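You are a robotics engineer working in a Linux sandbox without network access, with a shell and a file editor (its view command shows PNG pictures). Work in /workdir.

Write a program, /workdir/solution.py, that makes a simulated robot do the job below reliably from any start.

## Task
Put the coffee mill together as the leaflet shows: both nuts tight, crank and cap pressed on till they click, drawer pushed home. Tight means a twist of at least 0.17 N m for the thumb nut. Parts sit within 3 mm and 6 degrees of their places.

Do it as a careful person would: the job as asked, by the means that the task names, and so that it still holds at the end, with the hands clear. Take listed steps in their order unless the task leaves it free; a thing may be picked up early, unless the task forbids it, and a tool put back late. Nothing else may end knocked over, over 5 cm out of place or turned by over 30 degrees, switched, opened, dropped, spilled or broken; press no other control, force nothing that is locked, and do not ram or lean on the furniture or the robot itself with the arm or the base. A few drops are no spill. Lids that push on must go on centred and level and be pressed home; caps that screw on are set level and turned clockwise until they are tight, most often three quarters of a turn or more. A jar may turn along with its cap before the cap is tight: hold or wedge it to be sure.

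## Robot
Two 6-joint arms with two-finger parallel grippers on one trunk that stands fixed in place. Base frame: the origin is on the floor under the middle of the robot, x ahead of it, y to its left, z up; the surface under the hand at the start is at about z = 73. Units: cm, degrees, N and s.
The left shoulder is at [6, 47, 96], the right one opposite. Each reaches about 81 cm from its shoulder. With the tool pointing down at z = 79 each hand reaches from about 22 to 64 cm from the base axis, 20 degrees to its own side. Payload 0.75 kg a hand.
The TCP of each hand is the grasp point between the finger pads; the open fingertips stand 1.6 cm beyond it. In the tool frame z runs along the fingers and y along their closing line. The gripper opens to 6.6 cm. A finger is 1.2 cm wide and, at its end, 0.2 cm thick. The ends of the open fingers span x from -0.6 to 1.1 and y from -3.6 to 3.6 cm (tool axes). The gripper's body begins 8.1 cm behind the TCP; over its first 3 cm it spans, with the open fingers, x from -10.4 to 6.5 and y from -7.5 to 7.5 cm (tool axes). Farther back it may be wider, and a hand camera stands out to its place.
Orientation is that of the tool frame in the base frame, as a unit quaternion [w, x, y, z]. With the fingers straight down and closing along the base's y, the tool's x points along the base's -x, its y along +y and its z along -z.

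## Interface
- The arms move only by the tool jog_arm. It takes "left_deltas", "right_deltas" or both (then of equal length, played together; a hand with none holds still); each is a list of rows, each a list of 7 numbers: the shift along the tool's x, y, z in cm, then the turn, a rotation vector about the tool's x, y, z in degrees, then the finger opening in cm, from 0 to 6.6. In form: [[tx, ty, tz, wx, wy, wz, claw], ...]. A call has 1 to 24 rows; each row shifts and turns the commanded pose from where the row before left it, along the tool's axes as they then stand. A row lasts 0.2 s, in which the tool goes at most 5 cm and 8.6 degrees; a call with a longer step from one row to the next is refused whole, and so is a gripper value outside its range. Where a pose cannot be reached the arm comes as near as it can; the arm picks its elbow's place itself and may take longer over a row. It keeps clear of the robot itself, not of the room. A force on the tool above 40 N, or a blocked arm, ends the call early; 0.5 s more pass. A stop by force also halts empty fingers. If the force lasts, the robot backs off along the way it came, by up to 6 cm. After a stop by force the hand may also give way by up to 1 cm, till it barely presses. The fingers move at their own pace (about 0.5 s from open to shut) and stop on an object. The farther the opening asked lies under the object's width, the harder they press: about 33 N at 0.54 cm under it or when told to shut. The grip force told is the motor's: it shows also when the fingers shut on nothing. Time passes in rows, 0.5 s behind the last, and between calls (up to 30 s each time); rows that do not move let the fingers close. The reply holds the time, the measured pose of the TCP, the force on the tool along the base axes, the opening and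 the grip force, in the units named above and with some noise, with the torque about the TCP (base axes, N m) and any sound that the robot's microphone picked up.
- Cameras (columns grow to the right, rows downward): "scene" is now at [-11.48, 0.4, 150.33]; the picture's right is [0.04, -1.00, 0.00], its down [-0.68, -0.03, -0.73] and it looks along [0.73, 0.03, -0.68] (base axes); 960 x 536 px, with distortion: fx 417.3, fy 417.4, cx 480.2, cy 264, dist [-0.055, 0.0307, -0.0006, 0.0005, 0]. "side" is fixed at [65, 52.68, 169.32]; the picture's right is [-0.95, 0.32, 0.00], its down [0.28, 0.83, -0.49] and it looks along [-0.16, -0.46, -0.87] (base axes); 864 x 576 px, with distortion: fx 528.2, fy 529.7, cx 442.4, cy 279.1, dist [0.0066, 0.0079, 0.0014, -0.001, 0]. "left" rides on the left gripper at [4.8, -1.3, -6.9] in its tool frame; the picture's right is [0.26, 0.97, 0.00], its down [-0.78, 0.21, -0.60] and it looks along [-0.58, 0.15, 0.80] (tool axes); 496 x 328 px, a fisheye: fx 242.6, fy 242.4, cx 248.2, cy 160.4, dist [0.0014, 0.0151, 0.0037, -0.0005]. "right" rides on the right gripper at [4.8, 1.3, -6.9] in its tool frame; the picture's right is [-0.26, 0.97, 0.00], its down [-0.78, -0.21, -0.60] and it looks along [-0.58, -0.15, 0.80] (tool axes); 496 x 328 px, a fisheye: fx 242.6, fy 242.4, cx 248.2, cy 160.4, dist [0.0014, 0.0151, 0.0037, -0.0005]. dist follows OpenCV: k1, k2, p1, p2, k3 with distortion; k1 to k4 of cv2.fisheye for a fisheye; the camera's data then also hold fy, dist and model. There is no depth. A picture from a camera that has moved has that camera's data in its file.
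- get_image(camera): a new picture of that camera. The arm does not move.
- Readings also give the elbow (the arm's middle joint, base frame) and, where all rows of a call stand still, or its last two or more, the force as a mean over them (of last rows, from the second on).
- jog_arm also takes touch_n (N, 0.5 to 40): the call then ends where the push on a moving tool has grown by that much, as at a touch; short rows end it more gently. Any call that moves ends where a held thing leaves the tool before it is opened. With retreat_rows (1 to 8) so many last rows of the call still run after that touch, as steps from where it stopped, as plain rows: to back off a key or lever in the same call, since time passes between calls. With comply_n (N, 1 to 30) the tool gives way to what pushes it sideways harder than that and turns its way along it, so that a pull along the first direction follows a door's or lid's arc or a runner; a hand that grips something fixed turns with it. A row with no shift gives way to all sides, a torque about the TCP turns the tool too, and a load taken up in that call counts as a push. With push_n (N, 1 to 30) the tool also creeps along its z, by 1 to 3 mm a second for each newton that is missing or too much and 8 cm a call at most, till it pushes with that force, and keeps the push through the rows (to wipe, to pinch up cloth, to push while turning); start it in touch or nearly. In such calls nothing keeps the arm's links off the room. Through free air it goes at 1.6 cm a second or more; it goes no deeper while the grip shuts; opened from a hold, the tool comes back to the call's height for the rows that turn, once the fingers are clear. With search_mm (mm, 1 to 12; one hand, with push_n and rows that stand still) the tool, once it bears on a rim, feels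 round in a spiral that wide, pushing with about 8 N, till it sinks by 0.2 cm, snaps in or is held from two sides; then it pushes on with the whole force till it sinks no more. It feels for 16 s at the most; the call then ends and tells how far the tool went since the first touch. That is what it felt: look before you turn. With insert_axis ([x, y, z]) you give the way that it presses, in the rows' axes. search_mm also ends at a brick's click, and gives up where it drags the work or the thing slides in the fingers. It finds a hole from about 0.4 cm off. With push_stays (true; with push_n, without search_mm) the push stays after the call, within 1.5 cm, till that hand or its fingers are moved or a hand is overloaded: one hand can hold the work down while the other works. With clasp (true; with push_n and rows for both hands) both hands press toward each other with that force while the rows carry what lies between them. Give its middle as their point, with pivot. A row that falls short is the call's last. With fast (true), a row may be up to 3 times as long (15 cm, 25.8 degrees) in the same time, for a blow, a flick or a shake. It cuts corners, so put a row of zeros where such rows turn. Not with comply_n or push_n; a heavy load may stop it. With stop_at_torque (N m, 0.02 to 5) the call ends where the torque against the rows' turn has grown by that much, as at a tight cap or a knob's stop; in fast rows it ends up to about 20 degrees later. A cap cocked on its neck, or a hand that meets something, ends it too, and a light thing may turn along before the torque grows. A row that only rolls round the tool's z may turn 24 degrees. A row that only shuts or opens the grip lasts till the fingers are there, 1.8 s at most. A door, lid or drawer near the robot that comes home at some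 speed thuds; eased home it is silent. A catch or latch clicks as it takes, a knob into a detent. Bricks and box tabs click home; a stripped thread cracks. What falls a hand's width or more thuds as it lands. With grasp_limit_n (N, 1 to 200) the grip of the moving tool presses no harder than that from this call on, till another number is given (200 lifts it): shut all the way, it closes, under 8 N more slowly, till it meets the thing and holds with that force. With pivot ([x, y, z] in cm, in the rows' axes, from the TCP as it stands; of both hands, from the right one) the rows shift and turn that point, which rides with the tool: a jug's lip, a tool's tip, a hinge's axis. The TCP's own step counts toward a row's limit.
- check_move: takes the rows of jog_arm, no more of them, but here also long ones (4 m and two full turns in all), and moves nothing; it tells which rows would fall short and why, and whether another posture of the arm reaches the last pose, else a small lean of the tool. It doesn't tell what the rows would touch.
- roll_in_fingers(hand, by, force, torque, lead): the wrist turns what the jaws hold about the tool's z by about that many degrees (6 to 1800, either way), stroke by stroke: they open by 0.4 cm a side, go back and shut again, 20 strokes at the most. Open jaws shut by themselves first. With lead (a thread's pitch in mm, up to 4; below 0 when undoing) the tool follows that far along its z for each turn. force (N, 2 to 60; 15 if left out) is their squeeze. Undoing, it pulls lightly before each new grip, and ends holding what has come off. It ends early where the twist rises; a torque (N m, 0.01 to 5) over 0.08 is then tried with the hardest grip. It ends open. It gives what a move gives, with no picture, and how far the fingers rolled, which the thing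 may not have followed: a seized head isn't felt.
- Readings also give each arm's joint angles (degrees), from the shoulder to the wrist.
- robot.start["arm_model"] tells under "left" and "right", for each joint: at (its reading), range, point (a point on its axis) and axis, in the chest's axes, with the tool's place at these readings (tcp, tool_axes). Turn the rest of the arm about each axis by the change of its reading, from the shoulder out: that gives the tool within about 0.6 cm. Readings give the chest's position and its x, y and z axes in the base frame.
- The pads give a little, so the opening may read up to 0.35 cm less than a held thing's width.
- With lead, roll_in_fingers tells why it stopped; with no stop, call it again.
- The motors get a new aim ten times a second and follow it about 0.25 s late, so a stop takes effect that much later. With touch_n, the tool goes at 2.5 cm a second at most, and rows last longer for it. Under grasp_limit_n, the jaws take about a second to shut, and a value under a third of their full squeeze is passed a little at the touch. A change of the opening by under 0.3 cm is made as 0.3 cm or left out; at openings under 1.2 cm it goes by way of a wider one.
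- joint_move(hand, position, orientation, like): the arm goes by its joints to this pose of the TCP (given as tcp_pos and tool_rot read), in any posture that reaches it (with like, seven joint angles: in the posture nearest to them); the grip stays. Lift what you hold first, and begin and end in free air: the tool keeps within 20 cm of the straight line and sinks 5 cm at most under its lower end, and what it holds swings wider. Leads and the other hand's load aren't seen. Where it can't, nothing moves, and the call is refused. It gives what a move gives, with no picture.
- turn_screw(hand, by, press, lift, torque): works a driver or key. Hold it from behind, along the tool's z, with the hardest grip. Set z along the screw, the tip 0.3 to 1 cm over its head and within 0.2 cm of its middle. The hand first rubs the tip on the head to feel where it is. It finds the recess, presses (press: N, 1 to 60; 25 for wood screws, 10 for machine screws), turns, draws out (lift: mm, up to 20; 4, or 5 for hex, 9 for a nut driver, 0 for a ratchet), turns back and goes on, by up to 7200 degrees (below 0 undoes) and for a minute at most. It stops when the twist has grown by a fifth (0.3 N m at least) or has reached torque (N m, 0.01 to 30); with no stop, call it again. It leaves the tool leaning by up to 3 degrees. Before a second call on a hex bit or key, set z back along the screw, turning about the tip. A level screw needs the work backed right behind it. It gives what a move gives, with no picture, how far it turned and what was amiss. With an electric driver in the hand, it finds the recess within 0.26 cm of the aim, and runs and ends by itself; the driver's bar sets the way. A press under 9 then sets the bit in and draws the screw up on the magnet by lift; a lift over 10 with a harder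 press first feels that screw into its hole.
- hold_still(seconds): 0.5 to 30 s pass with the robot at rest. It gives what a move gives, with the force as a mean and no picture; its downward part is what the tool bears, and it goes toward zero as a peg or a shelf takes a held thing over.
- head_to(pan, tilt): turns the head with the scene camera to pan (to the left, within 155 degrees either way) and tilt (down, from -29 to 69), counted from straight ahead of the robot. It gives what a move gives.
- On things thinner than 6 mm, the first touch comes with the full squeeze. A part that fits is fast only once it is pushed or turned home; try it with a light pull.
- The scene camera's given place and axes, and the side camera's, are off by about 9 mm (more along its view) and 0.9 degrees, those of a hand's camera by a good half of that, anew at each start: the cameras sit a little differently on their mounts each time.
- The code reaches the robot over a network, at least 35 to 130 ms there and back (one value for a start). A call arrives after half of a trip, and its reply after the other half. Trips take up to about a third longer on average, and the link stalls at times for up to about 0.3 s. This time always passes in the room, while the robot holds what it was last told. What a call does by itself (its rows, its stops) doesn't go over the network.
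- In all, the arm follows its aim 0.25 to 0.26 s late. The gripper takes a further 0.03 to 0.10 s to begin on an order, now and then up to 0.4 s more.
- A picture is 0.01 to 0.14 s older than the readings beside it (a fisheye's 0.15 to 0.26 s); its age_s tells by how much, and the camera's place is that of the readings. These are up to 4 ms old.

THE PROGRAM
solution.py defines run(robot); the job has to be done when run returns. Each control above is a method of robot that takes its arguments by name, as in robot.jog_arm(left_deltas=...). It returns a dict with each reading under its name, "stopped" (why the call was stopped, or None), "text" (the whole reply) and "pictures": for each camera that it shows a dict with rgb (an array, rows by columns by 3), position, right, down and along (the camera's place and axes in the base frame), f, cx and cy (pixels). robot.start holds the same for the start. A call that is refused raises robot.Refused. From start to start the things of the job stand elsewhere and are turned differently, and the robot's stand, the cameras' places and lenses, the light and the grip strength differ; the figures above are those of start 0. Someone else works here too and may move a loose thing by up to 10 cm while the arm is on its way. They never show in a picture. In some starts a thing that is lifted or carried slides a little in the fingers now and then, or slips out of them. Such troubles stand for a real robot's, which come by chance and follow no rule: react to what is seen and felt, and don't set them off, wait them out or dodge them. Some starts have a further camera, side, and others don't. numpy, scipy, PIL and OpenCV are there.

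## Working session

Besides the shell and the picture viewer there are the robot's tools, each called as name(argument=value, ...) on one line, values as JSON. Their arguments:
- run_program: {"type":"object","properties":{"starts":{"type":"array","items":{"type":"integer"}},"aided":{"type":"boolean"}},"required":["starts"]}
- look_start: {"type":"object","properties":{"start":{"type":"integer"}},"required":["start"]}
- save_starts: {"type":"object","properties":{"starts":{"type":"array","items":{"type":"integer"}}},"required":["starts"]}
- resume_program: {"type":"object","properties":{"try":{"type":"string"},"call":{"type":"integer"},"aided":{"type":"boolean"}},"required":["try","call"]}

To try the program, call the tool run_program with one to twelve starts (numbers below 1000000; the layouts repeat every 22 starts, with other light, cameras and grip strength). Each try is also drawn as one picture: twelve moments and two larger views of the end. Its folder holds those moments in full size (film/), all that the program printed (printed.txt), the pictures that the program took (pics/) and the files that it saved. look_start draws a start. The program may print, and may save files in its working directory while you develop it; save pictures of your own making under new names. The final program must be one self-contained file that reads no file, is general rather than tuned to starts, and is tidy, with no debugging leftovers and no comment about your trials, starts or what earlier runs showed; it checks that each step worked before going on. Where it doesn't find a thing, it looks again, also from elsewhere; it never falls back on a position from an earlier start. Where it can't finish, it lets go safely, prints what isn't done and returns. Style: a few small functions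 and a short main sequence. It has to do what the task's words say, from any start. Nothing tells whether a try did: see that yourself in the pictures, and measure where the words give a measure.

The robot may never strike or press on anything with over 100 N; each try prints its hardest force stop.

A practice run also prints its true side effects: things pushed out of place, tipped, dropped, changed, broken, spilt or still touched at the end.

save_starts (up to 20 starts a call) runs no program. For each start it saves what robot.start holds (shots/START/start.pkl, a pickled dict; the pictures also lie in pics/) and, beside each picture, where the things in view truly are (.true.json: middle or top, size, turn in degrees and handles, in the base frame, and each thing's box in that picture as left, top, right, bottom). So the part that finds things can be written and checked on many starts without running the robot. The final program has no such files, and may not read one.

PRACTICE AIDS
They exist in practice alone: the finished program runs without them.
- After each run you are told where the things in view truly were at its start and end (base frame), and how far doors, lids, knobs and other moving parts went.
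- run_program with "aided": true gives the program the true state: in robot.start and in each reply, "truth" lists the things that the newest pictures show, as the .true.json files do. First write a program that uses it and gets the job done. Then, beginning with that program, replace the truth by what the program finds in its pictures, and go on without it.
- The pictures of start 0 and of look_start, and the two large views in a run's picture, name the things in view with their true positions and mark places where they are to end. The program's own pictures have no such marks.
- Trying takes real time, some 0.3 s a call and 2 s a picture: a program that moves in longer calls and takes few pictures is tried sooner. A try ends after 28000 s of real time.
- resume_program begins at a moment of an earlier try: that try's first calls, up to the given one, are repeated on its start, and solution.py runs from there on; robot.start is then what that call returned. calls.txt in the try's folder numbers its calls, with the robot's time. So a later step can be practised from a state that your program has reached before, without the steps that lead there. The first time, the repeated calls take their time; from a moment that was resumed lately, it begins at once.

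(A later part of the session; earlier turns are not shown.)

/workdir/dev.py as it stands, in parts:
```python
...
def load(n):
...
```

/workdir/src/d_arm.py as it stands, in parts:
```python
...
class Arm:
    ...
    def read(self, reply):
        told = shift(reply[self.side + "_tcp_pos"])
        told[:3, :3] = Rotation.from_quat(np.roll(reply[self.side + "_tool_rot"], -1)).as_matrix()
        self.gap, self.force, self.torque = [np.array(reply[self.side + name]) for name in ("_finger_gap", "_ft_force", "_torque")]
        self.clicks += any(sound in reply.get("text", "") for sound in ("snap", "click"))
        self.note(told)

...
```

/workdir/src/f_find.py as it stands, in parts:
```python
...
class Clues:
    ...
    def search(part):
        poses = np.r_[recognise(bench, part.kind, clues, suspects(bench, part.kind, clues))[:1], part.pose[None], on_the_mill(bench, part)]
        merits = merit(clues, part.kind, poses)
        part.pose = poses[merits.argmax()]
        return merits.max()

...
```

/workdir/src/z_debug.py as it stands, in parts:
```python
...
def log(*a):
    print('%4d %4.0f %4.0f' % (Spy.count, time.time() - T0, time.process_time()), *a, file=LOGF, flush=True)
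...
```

```bash
cd /workdir && cat > t_b.py <<'EOF'
import glob,re,pickle
for r in sorted(glob.glob('runs/04[124]_start*')):
    L=open(r+'/log.txt').read()
    if 'CHECKPOINT 9' not in L: continue
    seg=L[L.index('CHECKPOINT 8'):L.index('CHECKPOINT 9')]
    seg=seg[seg.rindex('> press_home'):]
    seg=seg[:seg.index(' pressed')]
    J=[l for l in seg.split('\n') if ' jog ' in l]
    F=[eval(re.search(r' F (\[[^]]*\])',l)[1]) for l in J];P=[eval(re.search(r'pos (\[[^]]*\])',l)[1]) for l in J]
    k=[i for i,l in enumerate(J) if 'snap' in l]
    k=k[0] if k else len(J)-2
    T=pickle.load(open(r+'/ck_9.pkl','rb'))['truth'];T2=pickle.load(open(r+'/ck_10.pkl','rb'))['truth']
    print(r[5:],'snap' if 'snap' in seg else '----','Fz',[f[2] for f in F[k-3:k+1]],'step',[round(a-b,2) for a,b in zip(P[k],P[k-1])],'cap z',T['spindle cap'][0]['centre'][2],T2['spindle cap'][0]['centre'][2],T2['spindle cap'][0]['tilt'],'crank',T2['mill crank'][0]['centre'][2])
EOF
python3 t_b.py; grep -v "followed" runs/044_start149/log.txt | awk '$1>=96 && $1<=125' | cut -c1-170
```

```text
041_start66 snap Fz [5.5, 7.4, 6.4, 6.9] step [-0.02, 0.01, -0.09] cap z 92.0 92.0 1 crank 91.5
041_start70 snap Fz [4.4, 7.5, 9.9, 11.8] step [0.02, -0.12, -0.11] cap z 92.0 92.0 2 crank 91.5
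041_start74 ---- Fz [18.0, 17.8, 17.6, 20.3] step [0.06, 0.01, -0.01] cap z 92.2 92.2 2 crank 91.5
041_start75 snap Fz [5.7, 8.3, 8.0, 10.1] step [0.0, 0.0, -0.05] cap z 92.0 92.0 1 crank 91.5
041_start76 snap Fz [4.6, 8.7, 7.9, 10.6] step [0.04, 0.08, -0.11] cap z 92.0 92.0 2 crank 91.5
041_start78 snap Fz [4.1, 4.3, 6.2, 8.3] step [-0.03, 0.01, -0.07] cap z 92.0 92.0 2 crank 91.5
041_start80 snap Fz [6.5, 6.8, 9.4, 11.4] step [-0.01, 0.0, -0.11] cap z 92.1 92.1 2 crank 91.5
041_start82 snap Fz [7.2, 8.2, 9.1, 9.4] step [0.02, 0.04, -0.12] cap z 92.0 92.0 2 crank 91.5
041_start83 snap Fz [5.7, 6.8, 9.5, 8.2] step [-0.08, 0.04, -0.04] cap z 92.0 92.0 2 crank 91.5
041_start84 snap Fz [6.9, 5.0, 9.6, 8.2] step [0.16, -0.16, -0.06] cap z 92.1 92.1 2 crank 91.5
041_start85 snap Fz [6.9, 11.4, 11.8, 13.6] step [0.14, 0.03, -0.02] cap z 92.0 92.0 1 crank 91.5
042_start101 snap Fz [6.6, 8.7, 7.1, 8.4] step [-0.11, 0.04, -0.04] cap z 92.0 92.0 1 crank 91.5
042_start103 snap Fz [8.1, 7.1, 11.2, 10.5] step [-0.05, -0.01, -0.1] cap z 92.0 92.0 2 crank 91.5
042_start108 snap Fz [4.2, 4.7, 7.5, 11.2] step [0.03, 0.18, -0.1] cap z 92.0 92.1 2 crank 91.5
042_start109 snap Fz [5.9, 9.9, 5.3, 9.2] step [-0.04, -0.03, -0.02] cap z 92.1 92.1 2 crank 91.4
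042_start111 snap Fz [4.8, 4.3, 7.3, 6.0] step [-0.16, -0.09, -0.1] cap z 92.1 92.1 2 crank 91.4
042_start112 snap Fz [4.8, 7.9, 7.5, 13.0] step [0.14, -0.1, -0.03] cap z 92.0 92.0 1 crank 91.5
042_start113 snap Fz [3.8, 6.9, 10.2, 12.1] step [-0.08, 0.0, -0.07] cap z 92.0 92.0 2 crank 91.5
042_start115 snap Fz [5.6, 9.3, 8.9, 8.8] step [0.08, -0.03, -0.06] cap z 92.0 92.0 1 crank 91.5
042_start116 snap Fz [4.7, 5.2, 8.6, 9.6] step [0.0, 0.0, -0.1] cap z 92.0 92.0 1 crank 91.5
042_start117 snap Fz [3.7, 6.3, 8.7, 10.8] step [0.05, 0.05, -0.03] cap z 92.0 92.0 2 crank 91.5
042_start121 snap Fz [5.7, 8.9, 11.1, 6.9] step [-0.17, -0.07, -0.03] cap z 92.0 92.0 2 crank 91.5
042_start123 snap Fz [3.5, 5.7, 7.3, 4.7] step [-0.08, 0.04, -0.13] cap z 92.0 92.0 1 crank 91.5
044_start132 snap Fz [6.9, 8.5, 8.1, 10.6] step [0.03, -0.01, -0.04] cap z 92.0 92.0 2 crank 91.5
044_start136 snap Fz [4.0, 5.0, 8.9, 3.8] step [0.25, -0.43, -0.31] cap z 92.0 92.0 1 crank 91.5
044_start140 snap Fz [7.4, 7.7, 8.9, 8.3] step [-0.06, 0.0, -0.06] cap z 92.0 92.0 1 crank 91.5
044_start141 snap Fz [9.2, 10.7, 9.5, 9.1] step [-0.13, 0.0, -0.08] cap z 92.1 92.1 2 crank 91.5
044_start142 snap Fz [4.8, 4.9, 9.4, 8.6] step [0.04, 0.17, -0.1] cap z 92.0 92.0 1 crank 91.5
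044_start144 snap Fz [4.3, 6.8, 8.1, 10.7] step [-0.06, -0.01, -0.12] cap z 92.0 92.0 2 crank 91.5
044_start145 snap Fz [4.0, 6.6, 9.0, 7.6] step [0.03, 0.11, -0.08] cap z 92.1 92.1 2 crank 91.4
044_start146 snap Fz [4.5, 9.1, 11.7, 8.6] step [-0.08, 0.04, -0.06] cap z 92.0 92.0 1 crank 91.5
044_start148 snap Fz [7.2, 7.4, 10.1, 10.5] step [0.02, 0.0, -0.11] cap z 92.0 92.0 1 crank 91.5
044_start149 snap Fz [4.6, 7.2, 7.8, 8.2] step [0.08, 0.01, -0.3] cap z 92.0 92.0 2 crank 91.5
044_start150 snap Fz [5.4, 8.1, 5.5, 4.4] step [-0.35, -0.07, -0.62] cap z 92.2 92.2 1 crank 91.5
044_start151 snap Fz [4.8, 6.4, 5.5, 9.9] step [0.02, 0.02, -0.05] cap z 92.0 92.0 2 crank 91.5
  96  339   61   identify burr spindle True sup 0.77 like 0.49 [63.29 21.14 74.64] tilt 0.1@105 yaw -39.8 true [ 7.4 20.6  5. ] tilt 0 yaw -159.0 err [-0.2   0.04 -0.02]
  96  339   61 > fetch 
  96  340   61 > pick left burr spindle tilt 48 az -64 v depth 1.20
  97  340   61    jog l 2 claw 2.4  pos [59.6, 21.2, 86.55] F [-11.7, 6.9, 0.6] M [-0.11, -0.25, -0.04] gap 2.44 0.1 
  98  341   61    jog l 4 claw 2.4  pos [59.31, 21.42, 91.24] F [14.3, -6.6, -0.2] M [-0.06, 0.08, -0.01] gap 2.44 0.1 
  99  343   61    jog l 18 claw 2.4  pos [61.63, 23.59, 91.68] F [13.1, -2.3, -3.5] M [0.03, 0.16, -0.24] gap 2.44 0.1 
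 100  343   61    jog l 5 claw 2.4  pos [62.24, 23.41, 85.97] F [-10.6, 1.9, 2.6] M [0.07, -0.13, 0.23] gap 2.44 0.0 
 101  344   61    jog l 4 claw 2.4  pos [62.0, 23.5, 84.28] F [1.2, 0.2, 3.5] M [-0.03, 0.2, -0.24] gap 2.44 0.0 
 103  346   61    jog l 8 claw 2.4  pos [63.17, 21.27, 81.63] F [-10.5, 3.6, 4.1] M [-0.04, 0.13, -0.27] gap 2.44 0.0 
 105  348   61    jog l 1 claw 2.4  pos [63.17, 21.18, 81.32] F [-9.6, 3.1, 3.2] M [0.03, 0.16, -0.27] gap 2.44 0.0 
 106  348   61    jog l 1 claw 2.4  pos [63.24, 21.13, 81.03] F [-8.8, 2.5, 5.1] M [-0.02, 0.13, -0.25] gap 2.44 0.0 
 107  349   61    jog l 1 claw 2.4  pos [63.26, 21.13, 80.72] F [-9.8, 3.0, 4.5] M [-0.03, 0.15, -0.28] gap 2.44 0.0 
 108  349   61    jog l 1 claw 2.4  pos [63.26, 21.14, 80.49] F [-8.1, 2.0, 4.0] M [-0.02, 0.16, -0.23] gap 2.44 0.0 
 109  349   61    jog l 1 claw 2.4  pos [63.31, 21.12, 80.49] F [-3.2, 1.3, 4.1] M [-0.02, 0.13, -0.22] gap 2.44 0.1 
 110  350   61    jog l 1 claw 2.4  pos [63.36, 21.12, 80.5] F [-2.4, 0.8, 3.5] M [-0.04, 0.16, -0.23] gap 2.44 0.2 
 111  350   61    jog l 1 claw 2.4  pos [63.21, 21.24, 80.28] F [-7.0, 1.8, 3.1] M [0.05, -0.02, 0.01] gap 2.44 0.0 
 111  350   61   eased True 7 [ 0.05 -0.04 -1.27] left [ 0.04 -0.08  0.11 -0.39 -0.45  0.06]
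 112  351   61    jog l 2 claw 0.0  pos [63.22, 21.21, 80.29] F [-6.0, 1.9, 2.9] M [0.11, -0.05, -0.02] gap 0.87 32.5 
 112  351   61 > lift 
 113  353   61    jog l 6 claw 0.0  pos [63.15, 21.26, 84.11] F [13.8, -2.9, -6.6] M [0.02, 0.09, -0.18] gap 0.61 32.8 
 114  356   61   study burr spindle sup 0.26 moved [  0.08  -0.02   1.43   0.34 -14.67  -0.22] gap 0.61
 114  357   62 > insert 
 115  359   62    jog l 9 claw 0.0  pos [61.43, 21.68, 98.33] F [12.7, -2.5, -3.3] M [-0.12, 0.11, -0.08] gap 0.61 33.5 
 116  363   62    jog l 24 claw 0.0  pos [56.3, 2.11, 98.61] F [-6.9, 7.6, -1.6] M [-0.03, 0.05, 0.0] gap 0.61 33.3 
 117  363   62    jog l 3 claw 0.0  pos [55.73, 0.64, 99.15] F [-12.3, 13.8, -4.7] M [-0.21, -0.15, -0.07] gap 0.61 33.3 
 118  364   62    jog l 5 claw 0.0  pos [56.18, 0.12, 92.62] F [-9.7, 9.8, 0.1] M [0.13, 0.08, 0.02] gap 0.61 32.9 
 118  364   62 > pass_gate 0.72
 119  365   62    jog r 2 claw 6.6  pos [33.4, -40.63, 103.66] F [0.1, 0.5, 0.3] M [-0.02, 0.01, -0.02] gap 6.58 0.0 
 120  373   62    jog r 24 claw 6.6  pos [52.91, -6.38, 85.59] F [-9.1, -5.3, 2.1] M [-0.08, 0.14, 0.21] gap 6.58 0.0 
 121  374   62    jog r 1 claw 6.6  pos [52.94, -6.35, 85.63] F [-9.3, -4.4, 2.9] M [-0.07, 0.13, 0.23] gap 6.58 0.0 
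 122  376   62    jog l 5 claw 0.0  pos [57.07, 0.09, 92.36] F [7.3, -6.6, 12.1] M [0.1, 0.14, 0.01] gap 0.61 33.3 
 123  378   62   study burr spindle sup 0.22 moved [ 0.06 -0.04 -0.07 -0.   -2.08  0.01] gap 0.61
 124  379   62   measure burr spindle off [ 0.83 -0.45  3.5  -3.18 -4.5  -0.23] sup 0.22 box 0.58 lean mill [0.06 0.05 0.2 ] true [ 0.   0.  13.2] tilt 18 yaw -136.0 err 
 125  380   62    jog l 1 claw 0.0  pos [56.81, 0.25, 92.42] F [-7.2, 6.7, 7.3] M [-0.18, -0.23, 0.0] gap 0.61 33.0 
```

```bash
cd /workdir && ls && wc -l src/*.py && cat src/g_job.py
```

```text
__pycache__
armerr.pkl
bak
base0.py
common.py
data
dev.py
dump.py
e1.py
e2.py
ed.py
lag.py
lag2.py
lag3.py
lag4.py
lag5.py
lag6.py
lagD.pkl
lagR.pkl
lg.sh
m0.py
m1.py
m10.py
m2.py
m3.py
m4.py
m5.py
m6.py
m7.py
m8.py
m9.py
mk.sh
mont.py
old
pf.py
pics
plot.py
r3.py
replay.py
runs
shots
show_parts.py
solution.py
src
start0
t_a.py
t_b.py
t_c1.py
t_cap.py
t_col.py
t_col2.py
t_dr.py
t_edge.py
t_f.py
t_f1.py
t_f2.py
t_f3.py
t_f4.py
t_f5.py
t_gt.py
t_h.py
t_id.py
t_k.py
t_mem.py
t_mill.py
t_mock.py
t_plan.py
t_shape.py
t_sw.py
t_tw.py
t_v.py
t_x1.py
tri.py
v
vis.py
x1.py
x2.py
x3.py
x4.py
x5.py
x6.py
x7.py
x8.py
   204 src/a_geom.py
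    89 src/b_parts.py
   194 src/c_vision.py
   231 src/d_arm.py
   239 src/e_plan.py
    64 src/exp0.py
   124 src/f_calib.py
   300 src/f_find.py
   582 src/g_job.py
    36 src/kin0.py
    27 src/y_tools.py
   161 src/z_debug.py
  2251 total


# ---------------------------------------------------------------- handling one part

PINCH = shift(Z)                              # where on the hand a part turns if it gives in the fingers


def is_holding(arm, width):
    return -0.55 < arm.gap - width < 0.35


def pick(bench, arm, part, grasp, hand):
    """Takes the part with this grasp and lifts it."""
    held, width = inv(part.world()) @ hand, part.kind.widths[grasp]
    arm.grip(opening(width))
    backs = np.outer([-3.5, -2, 0], axis_z(hand)) + np.outer([1.5, 2.5, 3], Z)
    q = arm.joints_for(shift(backs + 1.5 * Z) @ hand)
    choice = np.argmax(np.minimum(bench.room(arm, q), 0.8) - (strain(q) > 1.5))
    back = backs[choice]
    bench.travel(arm, q[choice])
    part.tried.append(hand)
    views = list(part.views)
    for away, reach in ((back, 20), (1.1 * Z, 10)):
        arm.move_straight(shift(away) @ arm.corrected(part.world() @ held))
        views.append(bench.snap(arm))
        poses = [part.pose, recentre(views[-1], part, reach)]
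        if best_fit([(views[-1], part.loosen((0.3, 2)))], part, poses, (6, 4, 3, 2)) < 0.3:
            raise Trouble(f"the {part.kind.name} is not where it was")
        arm.hand.pose, part.pose = part.anchor @ inv(part.pose) @ arm.hand.pose, part.anchor
        fit([(view, part.loosen((1, 2))) for view in views], (3, 2, 2))
    hand = arm.corrected(part.world() @ held)
    if not arm.ease(hand, tolerance=0.15, give=0.5):
        arm.relax()
    if norm(place(hand) - arm.position()) < 0.5:
        arm.grip(0)
    if not is_holding(arm, width):
        arm.grip(opening(width))
        arm.withdraw(4 * Z)
        raise Trouble(f"the fingers missed the {part.kind.name}")
    part.pose, part.parent, arm.load, arm.width = inv(arm.hand.pose) @ part.world(), arm.hand, part, width
    pinch = carry(part.pose @ held, np.zeros(3))
    part.pose = shift(-pinch[1] * Y) @ part.pose
    lift(bench, arm)
    part.held_support = 0.55
    study_load(bench, arm)


def to_go(bench, part):
    """How far the part is from its goal: along its way there, and aside from that."""
    offset = place(inv(bench.mill.world()) @ part.world()) - place(part.goal)
    return offset @ part.kind.way, norm(np.cross(offset, part.kind.way))


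def lift(bench, arm):
    """Takes the load up, or off the mill by the way that it goes on; lets go of one that is stuck."""
    kind, start, (left, aside) = arm.load.kind, arm.position(), to_go(bench, arm.load)
    with contextlib.suppress(Trouble):
        if aside < 1.2 and left < kind.gates[0] + 1:
            arm.withdraw((kind.gates[0] + 2 - left) * bench.mill.world()[:3, :3] @ kind.way)
        arm.withdraw(4 * Z)
    if norm(arm.position() - start) < 2:
        let_go(arm)
        raise Trouble(f"the {kind.name} is stuck")


def try_poses(part, views, poses, slack):
    """Fits the load to the views from each of these poses too; keeps the best if that is clearly better."""
    seen, support = part.pose, part.support
    if best_fit([(view, part.loosen(slack)) for view in views], part, poses, (12, 8, 6, 4)) < support + 0.05:
        part.pose, part.support = seen, support


def study_load(bench, arm):
    """Checks that the load is still in the fingers and sees how it sits there, even if it has slid."""
    part = arm.load
    if not is_holding(arm, arm.width):
        raise Trouble(f"the {part.kind.name} slipped out of the fingers")
    view, was = bench.snap(arm), part.pose
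    if fit([(view, part.loosen((0.2, 0.1, 0.2, 1.5, 3, 1.5)))], (6, 4, 3, 2)) < 0.8 * part.held_support:
        slid = [shift([x, 0, z]) @ PINCH @ spin(Y, a) @ inv(PINCH) @ was
                for x, z, a in itertools.product((-0.7, 0, 0.7), (-0.4, 0.3, 1), (-12, 0, 12))]
        try_poses(part, [view], slid, (1, 0.1, 1, 2, 15, 2))
    part.held_support = part.support
    return view


def let_go(arm):
    """Opens the fingers; the load stays where it is."""
    part = arm.load
    part.pose, part.parent, arm.load = part.world(), None, None
    arm.relax()
    arm.grip(opening(arm.width))


def hand_for(bench, arm, poses, shifts, extra=0.0):
    """The best hand pose that puts the load at one of the poses, or at one that is as good; each may cost extra."""
    part = arm.load
    hands = (np.reshape(poses, (-1, 1, 4, 4)) @ part.kind.turns @ inv(part.pose)).reshape(-1, 4, 4)
    costs = bench.hand_costs(arm, hands, opening(arm.width), shifts, bench.things(but=part) + bench.furniture, -0.3)
    if costs.min() == np.inf:
        raise Trouble(f"the {part.kind.name} sits badly in the fingers")
    return hands[(costs.reshape(-1, len(part.kind.turns)).T + extra).T.argmin()]


def set_down(bench, arm, poses):
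    """Lays the load on the table in one of the poses; where the hand needs that, a little tipped."""
    kind, tips = arm.load.kind, np.array([0, 7, -7, 14, -14, 24, -24])
    options = [resting(kind, spin(axis, tip) @ pose, np.r_[carry(pose, kind.shape.middle)[:2], place(bench.board.pose)[2] + TABLE])
               for pose in poses for axis in (X, Y) for tip in tips]
    hand = hand_for(bench, arm, options, [0.4 * Z, 4 * Z], np.tile(0.25 * np.abs(tips), 2 * len(poses)))
    bench.travel(arm, arm.joints_for(shift(4 * Z) @ hand))
    arm.move_straight(shift(Z) @ hand)
    arm.ease(shift(-0.5 * Z) @ hand, tolerance=0.1, pace=0.25, give=0.3)
    let_go(arm)
    arm.withdraw(4 * Z)


def approach(bench, hands, gap, shifts, bodies, extra=0.0):
    """Chooses the arm and the hand pose that cost least, and brings that hand to the last of the shifts from there."""
    costs = np.array([bench.hand_costs(arm, hands, gap, shifts, bodies + bench.furniture) for arm in bench.arms]) + extra
    if costs.min() == np.inf:
        raise Trouble("there is no room for either hand")
    side, best = np.unravel_index(costs.argmin(), costs.shape)
    arm = bench.arms[side]
    bench.park(bench.other(arm))
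    arm.grip(gap)
    bench.travel(arm, arm.joints_for(shift(shifts[-1]) @ hands[best]))
    return arm, hands[best]


def shove(bench, step):
    """Pushes the box to the left by so many cm, with two fingertips on its side wall."""
    way = np.sign(step) * bench.board.pose[:3, 1]
    heels, tilts, rolls = np.mgrid[-35:36:7, 30:80:4, 0:181:180].reshape(3, -1)
    turns = spin(way, heels) @ aim(bearing(way), tilts, rolls)
    hands = shift(place(bench.mill.world()) + 3.6 * Z - 5.9 * way) @ turns @ shift(-FINGERTIP * Z)
    at_end = np.array([strain(arm.joints_for(shift(abs(step) * way) @ hands)) for arm in bench.arms])
    arm, hand = approach(bench, hands, 6, [-1.5 * way, 4 * Z - 2.5 * way], bench.things(), at_end + 0.02 * np.abs(heels))
    arm.move_straight(shift(-1.5 * way) @ hand)
    arm.ease(shift(abs(step) * way) @ hand, way=-way, tolerance=0.4, pace=0.5, give=7)
    bench.mill.pose = shift(np.sign(step) * max(0, (arm.position() - place(hand)) @ way) * Y) @ bench.mill.pose
    arm.relax()
    arm.withdraw(2 * Z - 3 * way)


def make_way(bench, part):
    """Where the box keeps both hands from the part, shoves it aside by as little as will do."""
    start, options = bench.mill.pose, []
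    others = np.concatenate([carry(other.world(), other.kind.skin) for other in bench.loose()])
    for step in (0, 4, -4, 6, -6, 8, -8):
        bench.mill.pose = shift(step * Y) @ start
        if not step or distances(others, [bench.mill]).min() > 0.5 and options[0][0] > 7:
            cost = min(bench.grasp_costs(arm, part, part.world(), LIFTS)[0].min() for arm in bench.arms)
            options.append((cost + 0.5 * abs(step), abs(step), step))
    bench.mill.pose, step = start, min(options)[2]
    if step:
        shove(bench, step)
        locate(bench, part)


def put_back(bench):
    """Brings the box back to where it stood, if it has been shoved aside."""
    for _ in range(3):
        overview(bench)
        if abs(place(bench.mill.pose)[1]) < 2:
            return
        shove(bench, -place(bench.mill.pose)[1])
    raise Trouble("the box would not go back to its place")


def fetch(bench, part):
    """Gets the part, just located, into a hand that can seat it, by way of the table if need be."""
    make_way(bench, part)
    for toll in (1.5, 2.5, 4, 8):
        goal = bench.mill.world() @ part.goal
        arm, grasp, hand, pose = bench.plan(part, goal, toll)
        bench.park(bench.other(arm))
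        pick(bench, arm, part, grasp, hand)
        if pose is goal:
            return arm
        set_down(bench, arm, [pose])
        part.tried.clear()
        locate(bench, part)
    raise Trouble(f"the {part.kind.name} would not come to lie right")


# ---------------------------------------------------------------- putting a part in its place


PLAY = {SPINDLE: (0.04, 0.04, 0.02, 1, 1, 1), NUT: (0.02, 0.02, 0.15, 0.1, 0.1, 0.1),    # of parts that are built in
        CRANK: (0.12, 2), CAP: (0.12, 1), DRAWER: (0.2, 2)}


def watch(bench, arm, point, goal):
    """Posts the other hand, clear of the load's way to goal, so that its camera sees point past this hand's fingers."""
    other, ahead = bench.other(arm), np.cross(arm.hand.pose[:3, 1], Z)
    ahead, toward = bearing(ahead * np.sign(ahead @ axis_z(arm.hand.pose))), bearing(point - other.shoulder)
    sight = (toward, 45) if arm.load.kind is DRAWER else (min((ahead + 110, ahead - 110), key=lambda a: abs(wrap(a - toward))), 15)
    steps = shift(np.outer([0.3, 0.6, 1], place(goal) - place(arm.load.world())))
    arm.claim = arm.joints_for(steps @ arm.hand.anchor)
    other.grip(WIDE_OPEN)
    with bench.keeping_off(*[Body(arm.load.shape, pose) for pose in steps @ arm.load.world()]):
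        q = bench.viewpoint(other, point, *sight, 14)
    arm.claim = []
    if q is None:
        bench.park(other)
    else:
        bench.travel(other, q)


def track(bench, views, *bodies):
    """Fits the box, which may have slid, the parts on it, which have some play, and these bodies to the views."""
    mill = [bench.mill.loosen((0.2, 0.2, 0.01, 0.01, 0.01, 1)), *bench.seated()]
    for part in bench.seated():
        part.loosen(PLAY.get(part.kind, (0.06, 0.06, 0.02, 0.3, 0.3, 1))).anchor = part.seat
    sightings = list(itertools.product(views, [*mill, *bodies]))
    support = fit(sightings, (6, 4, 4, 3, 2, 2))
    if any(body.points > 60 and body.support < 0.35 for body in mill):
        slid = nudge(bench.mill.anchor, bench.random.normal(0, (0.4, 0.4, 0, 0, 0, 3), (30, 6)))
        support = best_fit(sightings, bench.mill.loosen((1, 1, 0.01, 0.01, 0.01, 5)), [bench.mill.pose, *slid], (8, 6, 4, 3))
    for body in mill:
        body.loosen(None)
    if not views or (bench.mill.support if bench.mill.points > 40 else support) < 0.25:
        raise Trouble("the box is not where it was")


def measure(bench, arm, seat, gate=0.0):
    """Sees from both hands how the load stands to its seat.

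    Returns the seat by the arm's readings, lined up with the spindle as it leans at the gate, and the distance left.
    """
    part = arm.load
    views, slack = [study_load(bench, arm), bench.snap(bench.other(arm))], (0.15, 0.05, 0.15, 1, 2, 1)
    track(bench, views, part.loosen((0.3, 4) if part.kind is DRAWER else slack))
    if part.kind in (HOPPER, CRANK, DRAWER):  # these may have turned in the fingers by more than one fit can follow
        slips = nudge(PINCH, bench.random.normal(0, (0.4, 0, 0.4, 3, 10, 3), (40, 6))) @ inv(PINCH)
        try_poses(part, views, slips @ part.pose, (1, 0.05, 1, 8, 15, 8))
        track(bench, views, part.loosen(slack))
    left = (place(inv(bench.mill.world()) @ part.world()) - place(seat)) @ part.kind.way
    if gate and place(seat)[2] + gate > 12:
        seat = shift(carry(bench.seated()[0].pose, (place(seat)[2] + gate - BOX_TOP) * Z) * [1, 1, 0]) @ seat
    return arm.corrected(bench.mill.world() @ seat), left


def pass_gate(bench, arm, seat, gate):
    """Lines the load up over a narrow place and takes it through, feeling for the way where it catches."""
    part, goal = arm.load, bench.mill.world() @ seat
    hover, near, through = [shift((gate + above) * Z) for above in (1.2, 0.35, -0.5)]
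    watch(bench, arm, place(goal) + gate * Z, shift(max(gate - 3.2, 0) * Z) @ goal)
    for attempt in range(5):
        if attempt or norm(place(hover @ goal) - place(part.world())) > 1.5:
            arm.move_straight(hover @ goal @ inv(part.pose))
        arm.ease(near @ measure(bench, arm, seat, gate)[0], part.pose, Z, 0.07)
        free = arm.ease(through @ measure(bench, arm, seat, gate)[0], part.pose, Z, 0.06, 0.2)
        goal, left = measure(bench, arm, seat, gate)
        if left > gate - 0.3 and not free:
            arm.feel_for_hole()
            goal, left = measure(bench, arm, seat, gate)
        if left < gate - 0.25:
            return
    raise Trouble(f"the {part.kind.name} would not go on")


def slot_in(bench, arm, seat, gate):
    """Takes the drawer into its opening corner first: slewed, it goes on till it touches, aside to the jamb, and in."""
    part, goal, side = arm.load, bench.mill.world() @ seat, np.sign(arm.shoulder[1])
    way, across = np.array([DRAWER.way, side * Y]) @ bench.mill.world()[:3, :3].T
    hover, near, touch = [shift((gate + out) * way + 0.45 * across + up * Z) for out, up in ((1.5, 0.7), (0.65, 0.25), (-0.2, -0.1))]
    slew = spin(Z, 6 * side)
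    watch(bench, arm, place(goal) + gate * way, shift((gate - 4) * way) @ goal)
    for _ in range(4):
        arm.move_straight(hover @ goal @ slew @ inv(part.pose))
        arm.ease(near @ measure(bench, arm, seat)[0] @ slew, part.pose, way, 0.08)
        arm.ease(touch @ measure(bench, arm, seat)[0] @ slew, part.pose, way, 0.1, 0.2, 0.3)
        arm.ease(shift(-across - 0.1 * way) @ arm.hand.anchor @ part.pose, part.pose, across, 0.3, 0.2, 0.3)
        arm.ease(shift(-way) @ arm.hand.anchor @ part.pose, part.pose, way, 0.2, 0.25, 0.5)
        goal, left = measure(bench, arm, seat)
        if left < gate - 0.4:
            return
    raise Trouble("the drawer would not go in")


def insert(bench, arm):
    """Takes the load through its gates and on to its seat, as far as it goes in freely."""
    part, kind = arm.load, arm.load.kind
    enter, rise = (slot_in, 1) if kind is DRAWER else (pass_gate, 0)
    way = bench.mill.world()[:3, :3] @ kind.way
    tips = np.array([0 * X, X, -X, Y, -Y])
    hand = hand_for(bench, arm, bench.mill.world() @ part.goal @ turn(3 * tips), seating_shifts(kind), 4 * norm(tips, axis=1))
    seat = inv(bench.mill.world()) @ hand @ part.pose
    bench.travel(arm, arm.joints_for(shift((kind.gates[0] + 3) * way + rise * Z) @ hand))
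    for gate in kind.gates:
        enter(bench, arm, seat, gate)
    goal, left = measure(bench, arm, seat)
    end = kind.proud + (0.25 if kind is CAP else -0.3)        # a cap that is half pressed on may catch too high
    for _ in range(8):
        free = arm.ease(shift(max(left - 3, end) * way) @ goal, part.pose, way, 0.15, give=0.6)
        goal, left = measure(bench, arm, seat)
        if left < kind.proud + (0.5 if free else 1.1):
            return
    raise Trouble(f"the {kind.name} stuck on its way to its place")


def sits(bench, part, views):
    """Whether the views show the part in its place, or ready to be screwed or pushed home. If so, it gets a seat."""
    kind, part.pose, part.parent, part.seat = part.kind, part.world(), None, None
    if norm(to_go(bench, part)) > kind.proud + 2:
        return False
    track(bench, views)
    goals = bench.mill.world() @ shift(kind.proud * kind.way) @ part.goal @ kind.turns
    goal = goals[norm(turn_of(goals @ inv(part.pose)), axis=1).argmin()]
    support = best_fit([(view, part.loosen((0.4, 3))) for view in views], part, [part.pose, goal], (6, 4, 3, 2))
    left, aside = to_go(bench, part)
    tilt, yaw = angle_between(axis_z(part.pose), axis_z(goal)), abs(turn_of(goal @ inv(part.pose))[2]) * (len(kind.turns) < 3)
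    if support > 0.35 and -0.3 < left < kind.hang and aside < 0.6 and tilt < (11 if kind is CRANK else 7) and yaw < 6:
        part.parent = bench.mill
        part.pose = part.seat = shift(max(left, 0) * (kind in FINISH) * kind.way) @ part.goal
    return part.seat is not None


def build_in(bench, part):
    """Fetches the part, puts it in its place and makes sure that it sits."""
    locate(bench, part)
    if sits(bench, part, part.views):
        return
    arm = fetch(bench, part)
    arm.clicks = bench.other(arm).clicks = 0
    insert(bench, arm)
    let_go(arm)
    arm.withdraw(4 * bench.mill.world()[:3, :3] @ part.kind.way)
    if not sits(bench, part, [bench.snap(hand) for hand in bench.arms]):
        raise Trouble(f"the {part.kind.name} does not sit in its place")


# ---------------------------------------------------------------- pushing, pressing and screwing parts home


def drawer_gap(bench, drawer):
    """Looks at the drawer from both sides and tells how far it stands out."""
    front = carry(bench.mill.world(), np.array([-8.5, 0, 3]))
    views = []
    for arm in bench.arms:
        arm.grip(WIDE_OPEN)
        views += bench.look(arm, front, -60 * np.sign(arm.shoulder[1]), 40, 19)
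    track(bench, views)
    poses = shift(np.outer(np.arange(0, 6, 0.4), DRAWER.way)) @ drawer.goal
    if best_fit([(view, drawer.loosen((2, 0.1, 0.1, 0.3, 0.5, 0.5))) for view in views], drawer, poses, (6, 4, 3)) < 0.25:
        raise Trouble("the drawer was not made out")
    return to_go(bench, drawer)[0]


def push_home(bench, drawer):
    """Pushes the drawer against its stop by its front, with the fingers to either side of the knob."""
    left = to_go(bench, drawer)[0]
    for _ in range(3):
        way, hands = bench.mill.world()[:3, :3] @ DRAWER.way, bench.mill.world() @ drawer.goal @ DRAWER.grasps[DRAWER.seating]
        arm, hand = approach(bench, hands, 2.6, [-0.8 * way, (left + 3) * way, (left + 3) * way + 2 * Z], bench.things(but=drawer))
        arm.move_straight(shift((left + 2) * way) @ hand)
        arm.ease(shift(-1.8 * way) @ hand, way=way, tolerance=0.2, give=0.6)
        arm.relax()
        arm.withdraw(4 * way + Z)
        drawer.pose = drawer.seat = drawer.goal
        left = drawer_gap(bench, drawer)
        if left < 0.2:
            return
    raise Trouble("the drawer did not go home")


def bearing_poses(bench, arm, spots, azimuths, gap):
    """Hand poses in which the fingertips' lower corner bears on these spots; that corner; and their costs."""
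    tilts = bench.random.uniform(15, 60, len(spots))
    corners = spin(Z, bench.random.choice([0, 180], len(spots))) @ shift([0.5, 0, FINGERTIP])
    hands = shift(spots) @ aim(azimuths, tilts) @ inv(corners)
    return hands, corners, bench.hand_costs(arm, hands, gap, [0.4 * Z, 4 * Z], bench.things() + bench.furniture) + 0.02 * tilts


def press_home(bench, part):
    """Presses the cap, or the crank to either side of the spindle, with the fingertips until it clicks."""
    gap, top = (1.2, 1.22 * Z) if part.kind is CRANK else (0, 1.8 * Z)
    spots = np.tile(carry(part.world(), top), (300, 1))
    options = [(arm, *bearing_poses(bench, arm, spots, bench.random.uniform(-40, 40, 300), gap)) for arm in bench.arms]
    arm, hands, corners, costs = min(options, key=lambda option: option[3].min())
    hand, corner = hands[costs.argmin()], corners[costs.argmin()]
    bench.park(bench.other(arm))
    arm.grip(3)
    bench.travel(arm, arm.joints_for(shift(4 * Z) @ hand))
    arm.move_straight(shift(2 * Z) @ hand)
    track(bench, [bench.snap(arm)])
    goal = shift(place(arm.corrected(part.world() @ shift(top))) - spots[0]) @ hand @ corner
    arm.ease(shift(0.8 * Z) @ goal, corner, tolerance=0.08)
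    arm.grip(gap)
    arm.ease(shift(-0.6 * Z) @ goal, corner, tolerance=0.08, pace=0.2, give=0.4)
    arm.press(corner, Z, 20 if part.kind is CAP and arm.clicks + bench.other(arm).clicks else 34)
    arm.grip(3)
    arm.withdraw(4 * Z)
    if not arm.clicks + bench.other(arm).clicks:
        raise Trouble(f"the {part.kind.name} did not click")


def square_crank(bench):
    """Where the crank has swung aside, takes its knob between the fingers, which bring it back as they close."""
    crank = next(part for part in bench.parts if part.kind is CRANK)
    for _ in range(3):
        views = look_closely(bench, crank)
        track(bench, views)
        swings = spin(Z, np.arange(-16, 17, 4)) @ crank.goal
        best_fit([(view, crank.loosen((0.1, 0.1, 0.1, 1, 1, 15))) for view in views], crank, swings, (6, 4, 3))
        if abs(turn_of(crank.pose @ inv(crank.goal))[2]) < 3.5:
            return
        hands = bench.mill.world() @ crank.goal @ shift(KNOB) @ HALF[:, None] @ spin(Y, LEANS) @ shift(-0.7 * Z)
        arm, hand = approach(bench, hands.reshape(-1, 4, 4), WIDE_OPEN, LIFTS, bench.things())
        arm.move_straight(shift(Z) @ hand)
        arm.ease(hand)
        for claw in (2.5, WIDE_OPEN):
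            arm.grip(claw)
        arm.withdraw(4 * Z)
    raise Trouble("the crank would not stay square to the box")


def swing(bench, arm, nut):
    """The best clockwise run of grasps round the nut, in the nut's frame, and its merit; the box may yet slide a little."""
    angles = np.arange(360, 0, -SWING_STEP)
    grasps = shift(1.15 * Z) @ spin(Y, 180 + np.r_[-60:-23:2, 24:61:2]) @ shift((0.75 - FINGERTIP) * Z)
    grasps = spin(Z, angles) @ grasps[:, None]
    hands = bench.mill.world() @ nut.goal @ grasps.reshape(-1, 4, 4)
    costs = bench.hand_costs(arm, hands, NUT_OPENING, [0 * Z, 0.8 * Z], bench.things(but=nut) + bench.furniture)
    costs += np.minimum(strain(arm.joints_for(shift(1.2 * unit(nut.centre() - arm.shoulder)) @ hands)), 2)
    costs = np.tile(costs.reshape(len(grasps), -1), 2)
    merits = np.array([[count / (1 + (np.max(costs[:, first:first + count + 1], axis=1) / 2.5) ** 3) * (count > 1)
                        for first in range(len(angles))] for count in range(6)])
    count, first, lean = np.unravel_index(merits.argmax(), merits.shape)
    return np.roll(grasps[lean], -first, 0)[:count + 1], merits.max()


def holding_pose(bench, arm):
    """The best pose in which the shut fingers bear on the box, clear of the other hand, and its cost."""
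    spots = carry(bench.mill.world(), np.c_[bench.random.uniform(-4.9, 4.9, (4000, 2)), np.full(4000, BOX_TOP)])
    spots = spots[distances(spots + 0.5 * Z, bench.seated()) > 1.3]
    azimuths = bearing(spots - arm.shoulder) + bench.random.uniform(-50, 50, len(spots))
    hands, _, costs = bearing_poses(bench, arm, spots, azimuths, 0)
    for i in np.flatnonzero(costs < np.inf):
        centres, radii = arm.balls(arm.joints_for(hands[i]), 0)
        costs[i] += 3 * np.exp(0.5 - (bench.apart(arm, centres) - radii).min() / 2)
    return hands[costs.argmin()], costs.min()


def share_work(bench, nut):
    """Decides which hand turns the nut. Returns that arm, its grasps, and the pose in which the other holds the box."""
    options = []
    for arm in bench.arms:
        grasps, merit = swing(bench, arm, nut)
        arm.claim = arm.joints_for(bench.mill.world() @ nut.seat @ grasps)
        hold, cost = holding_pose(bench, bench.other(arm))
        arm.claim = []
        options.append((merit / (1 + (cost / 5) ** 4), arm, grasps, hold))
    merit, *best = max(options, key=lambda option: option[0])
    if merit < 0.1:
        raise Trouble("there is no room to turn the thumb nut")
    return best


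def stroke(arm, hands, claw, force):
    """Swings the hand through these poses with this claw, and back with open fingers. Returns the twist that it read."""
    off = arm.position() - place(hands[0])
    if norm(off) > 0.25:
        arm.ease(hands[0], way=np.sign(off[2]) * Z, tolerance=0.15)
    if norm(arm.position() - place(hands[0])) > 0.6:
        raise Trouble("the hand cannot get at the thumb nut")
    arm.follow(arm.joints_for(hands[1:]), 20, claw, force)
    if not (claw or is_holding(arm, 2.4)):
        raise Trouble("the fingers lost hold of the thumb nut")
    twist = arm.torque[2]
    arm.follow(arm.joints_for(hands[-2::-1]), 20, NUT_OPENING)
    return twist


def turn_until_tight(bench, arm, nut, grasps):
    """Turns the nut, five strokes at a time, until the twist shows it tight or the fingers only slip round it.

    The first five, with open fingers, show what twist the arm reads by itself.
    """
    heights, twists = [], []
    for _ in range(2 * 360 // (SWING_STEP * (len(grasps) - 1))):
        track(bench, [bench.snap(arm)])
        if nut.support < 0.3:
            raise Trouble("the thumb nut is not on its stud")
        heights.append(np.clip(to_go(bench, nut)[0], -0.2, NUT.proud))
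        nut.seat = shift(heights[-1] * Z) @ nut.goal
        hands = arm.corrected(bench.mill.world() @ nut.seat) @ grasps
        claw, force = (0, -5 * Z * (heights[-1] > 0.5)) if twists else (NUT_OPENING, 0 * Z)
        twists.append(np.median([stroke(arm, hands, claw, force) for _ in range(5)]))
        stalled = len(heights) > 4 and heights[-4] - heights[-1] < 0.03
        if heights[-1] < 0.25 and (stalled or twists[-1] - twists[0] > TIGHT):
            return
    raise Trouble("the thumb nut did not come tight")


def screw_down(bench, nut):
    """Tightens the nut with one hand while the other presses the box onto the board."""
    for arm in bench.arms:
        bench.park(arm)
    arm, grasps, hold = share_work(bench, nut)
    holder, first = bench.other(arm), bench.mill.world() @ nut.seat @ grasps[0]
    holder.grip(0)
    bench.travel(holder, holder.joints_for(shift(4 * Z) @ hold))
    holder.move_straight(shift(Z) @ hold)
    holder.ease(shift(-0.8 * Z) @ hold, give=0.5)
    holder.follow([holder.q], force=-22 * Z)
    arm.grip(NUT_OPENING)
    bench.travel(arm, arm.joints_for(shift(4 * Z) @ first))
    arm.move_straight(shift(1.5 * Z) @ first)
    turn_until_tight(bench, arm, nut, grasps)
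    for hand in (arm, holder):
        hand.relax()
        hand.withdraw(4 * Z)


NUT_OPENING, SWING_STEP = 3.4, 8
TIGHT = 0.22                                  # N m, with a margin for the errors of the reading
FINISH = {NUT: screw_down, CRANK: press_home, CAP: press_home, DRAWER: push_home}


# ---------------------------------------------------------------- the job


def recover(bench):
    """Takes both hands clear; what one of them still holds is set down on the table."""
    for arm in bench.arms:
        arm.claim = []
        arm.relax()
        if arm.load and is_holding(arm, arm.width):
            lift(bench, arm)
            continue
        if arm.load:
            let_go(arm)
        if bench.room(arm, arm.q[None])[0] < 1.5:
            arm.grip(arm.gap + 0.8 * (arm.claw == 0))
            arm.withdraw(2 * Z - 2.5 * axis_z(arm.hand.anchor))
    for arm in sorted(bench.arms, key=lambda arm: arm.load is not None):
        if arm.load:
            set_down(bench, arm, bench.stopovers(arm.load, [rest for rest in arm.load.kind.rests if rest[2, 2] > -0.5]))
        bench.park(arm)


def assemble(bench, part):
    """Builds the part in, unless it sits from an earlier attempt, and screws, presses or pushes it home."""
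    if part.seat is not None:
        overview(bench)
        sits(bench, part, look_closely(bench, part))
    if part.seat is None:
        build_in(bench, part)
    if part.kind in FINISH:
        FINISH[part.kind](bench, part)
    part.pose = part.seat = part.goal


def persist(bench, step, *arguments):
    """Does a step; where it goes wrong, clears up and begins it anew."""
    for attempt in range(10):
        try:
            if attempt:
                recover(bench)
            return step(bench, *arguments)
        except (Trouble, bench.robot.Refused) as trouble:
            print(f"Setback: {trouble}.")
    raise Trouble("too many setbacks")


def run(robot):
    bench = Bench(robot)
    steps = [("finding the mill", get_ready), ("finding the parts", survey),
             *[(f"fitting the {part.kind.name}", assemble, part) for part in bench.parts],
             ("putting the box back", put_back), ("squaring the crank", square_crank), ("taking the hands clear", recover)]
    try:
        while steps:
            persist(bench, *steps[0][1:])
            del steps[0]
        print("The mill is put together.")
    except Trouble:
        print(f"Stopped. Not done: {', '.join(step[0] for step in steps)}.")
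        with contextlib.suppress(Trouble):
            persist(bench, recover)
```

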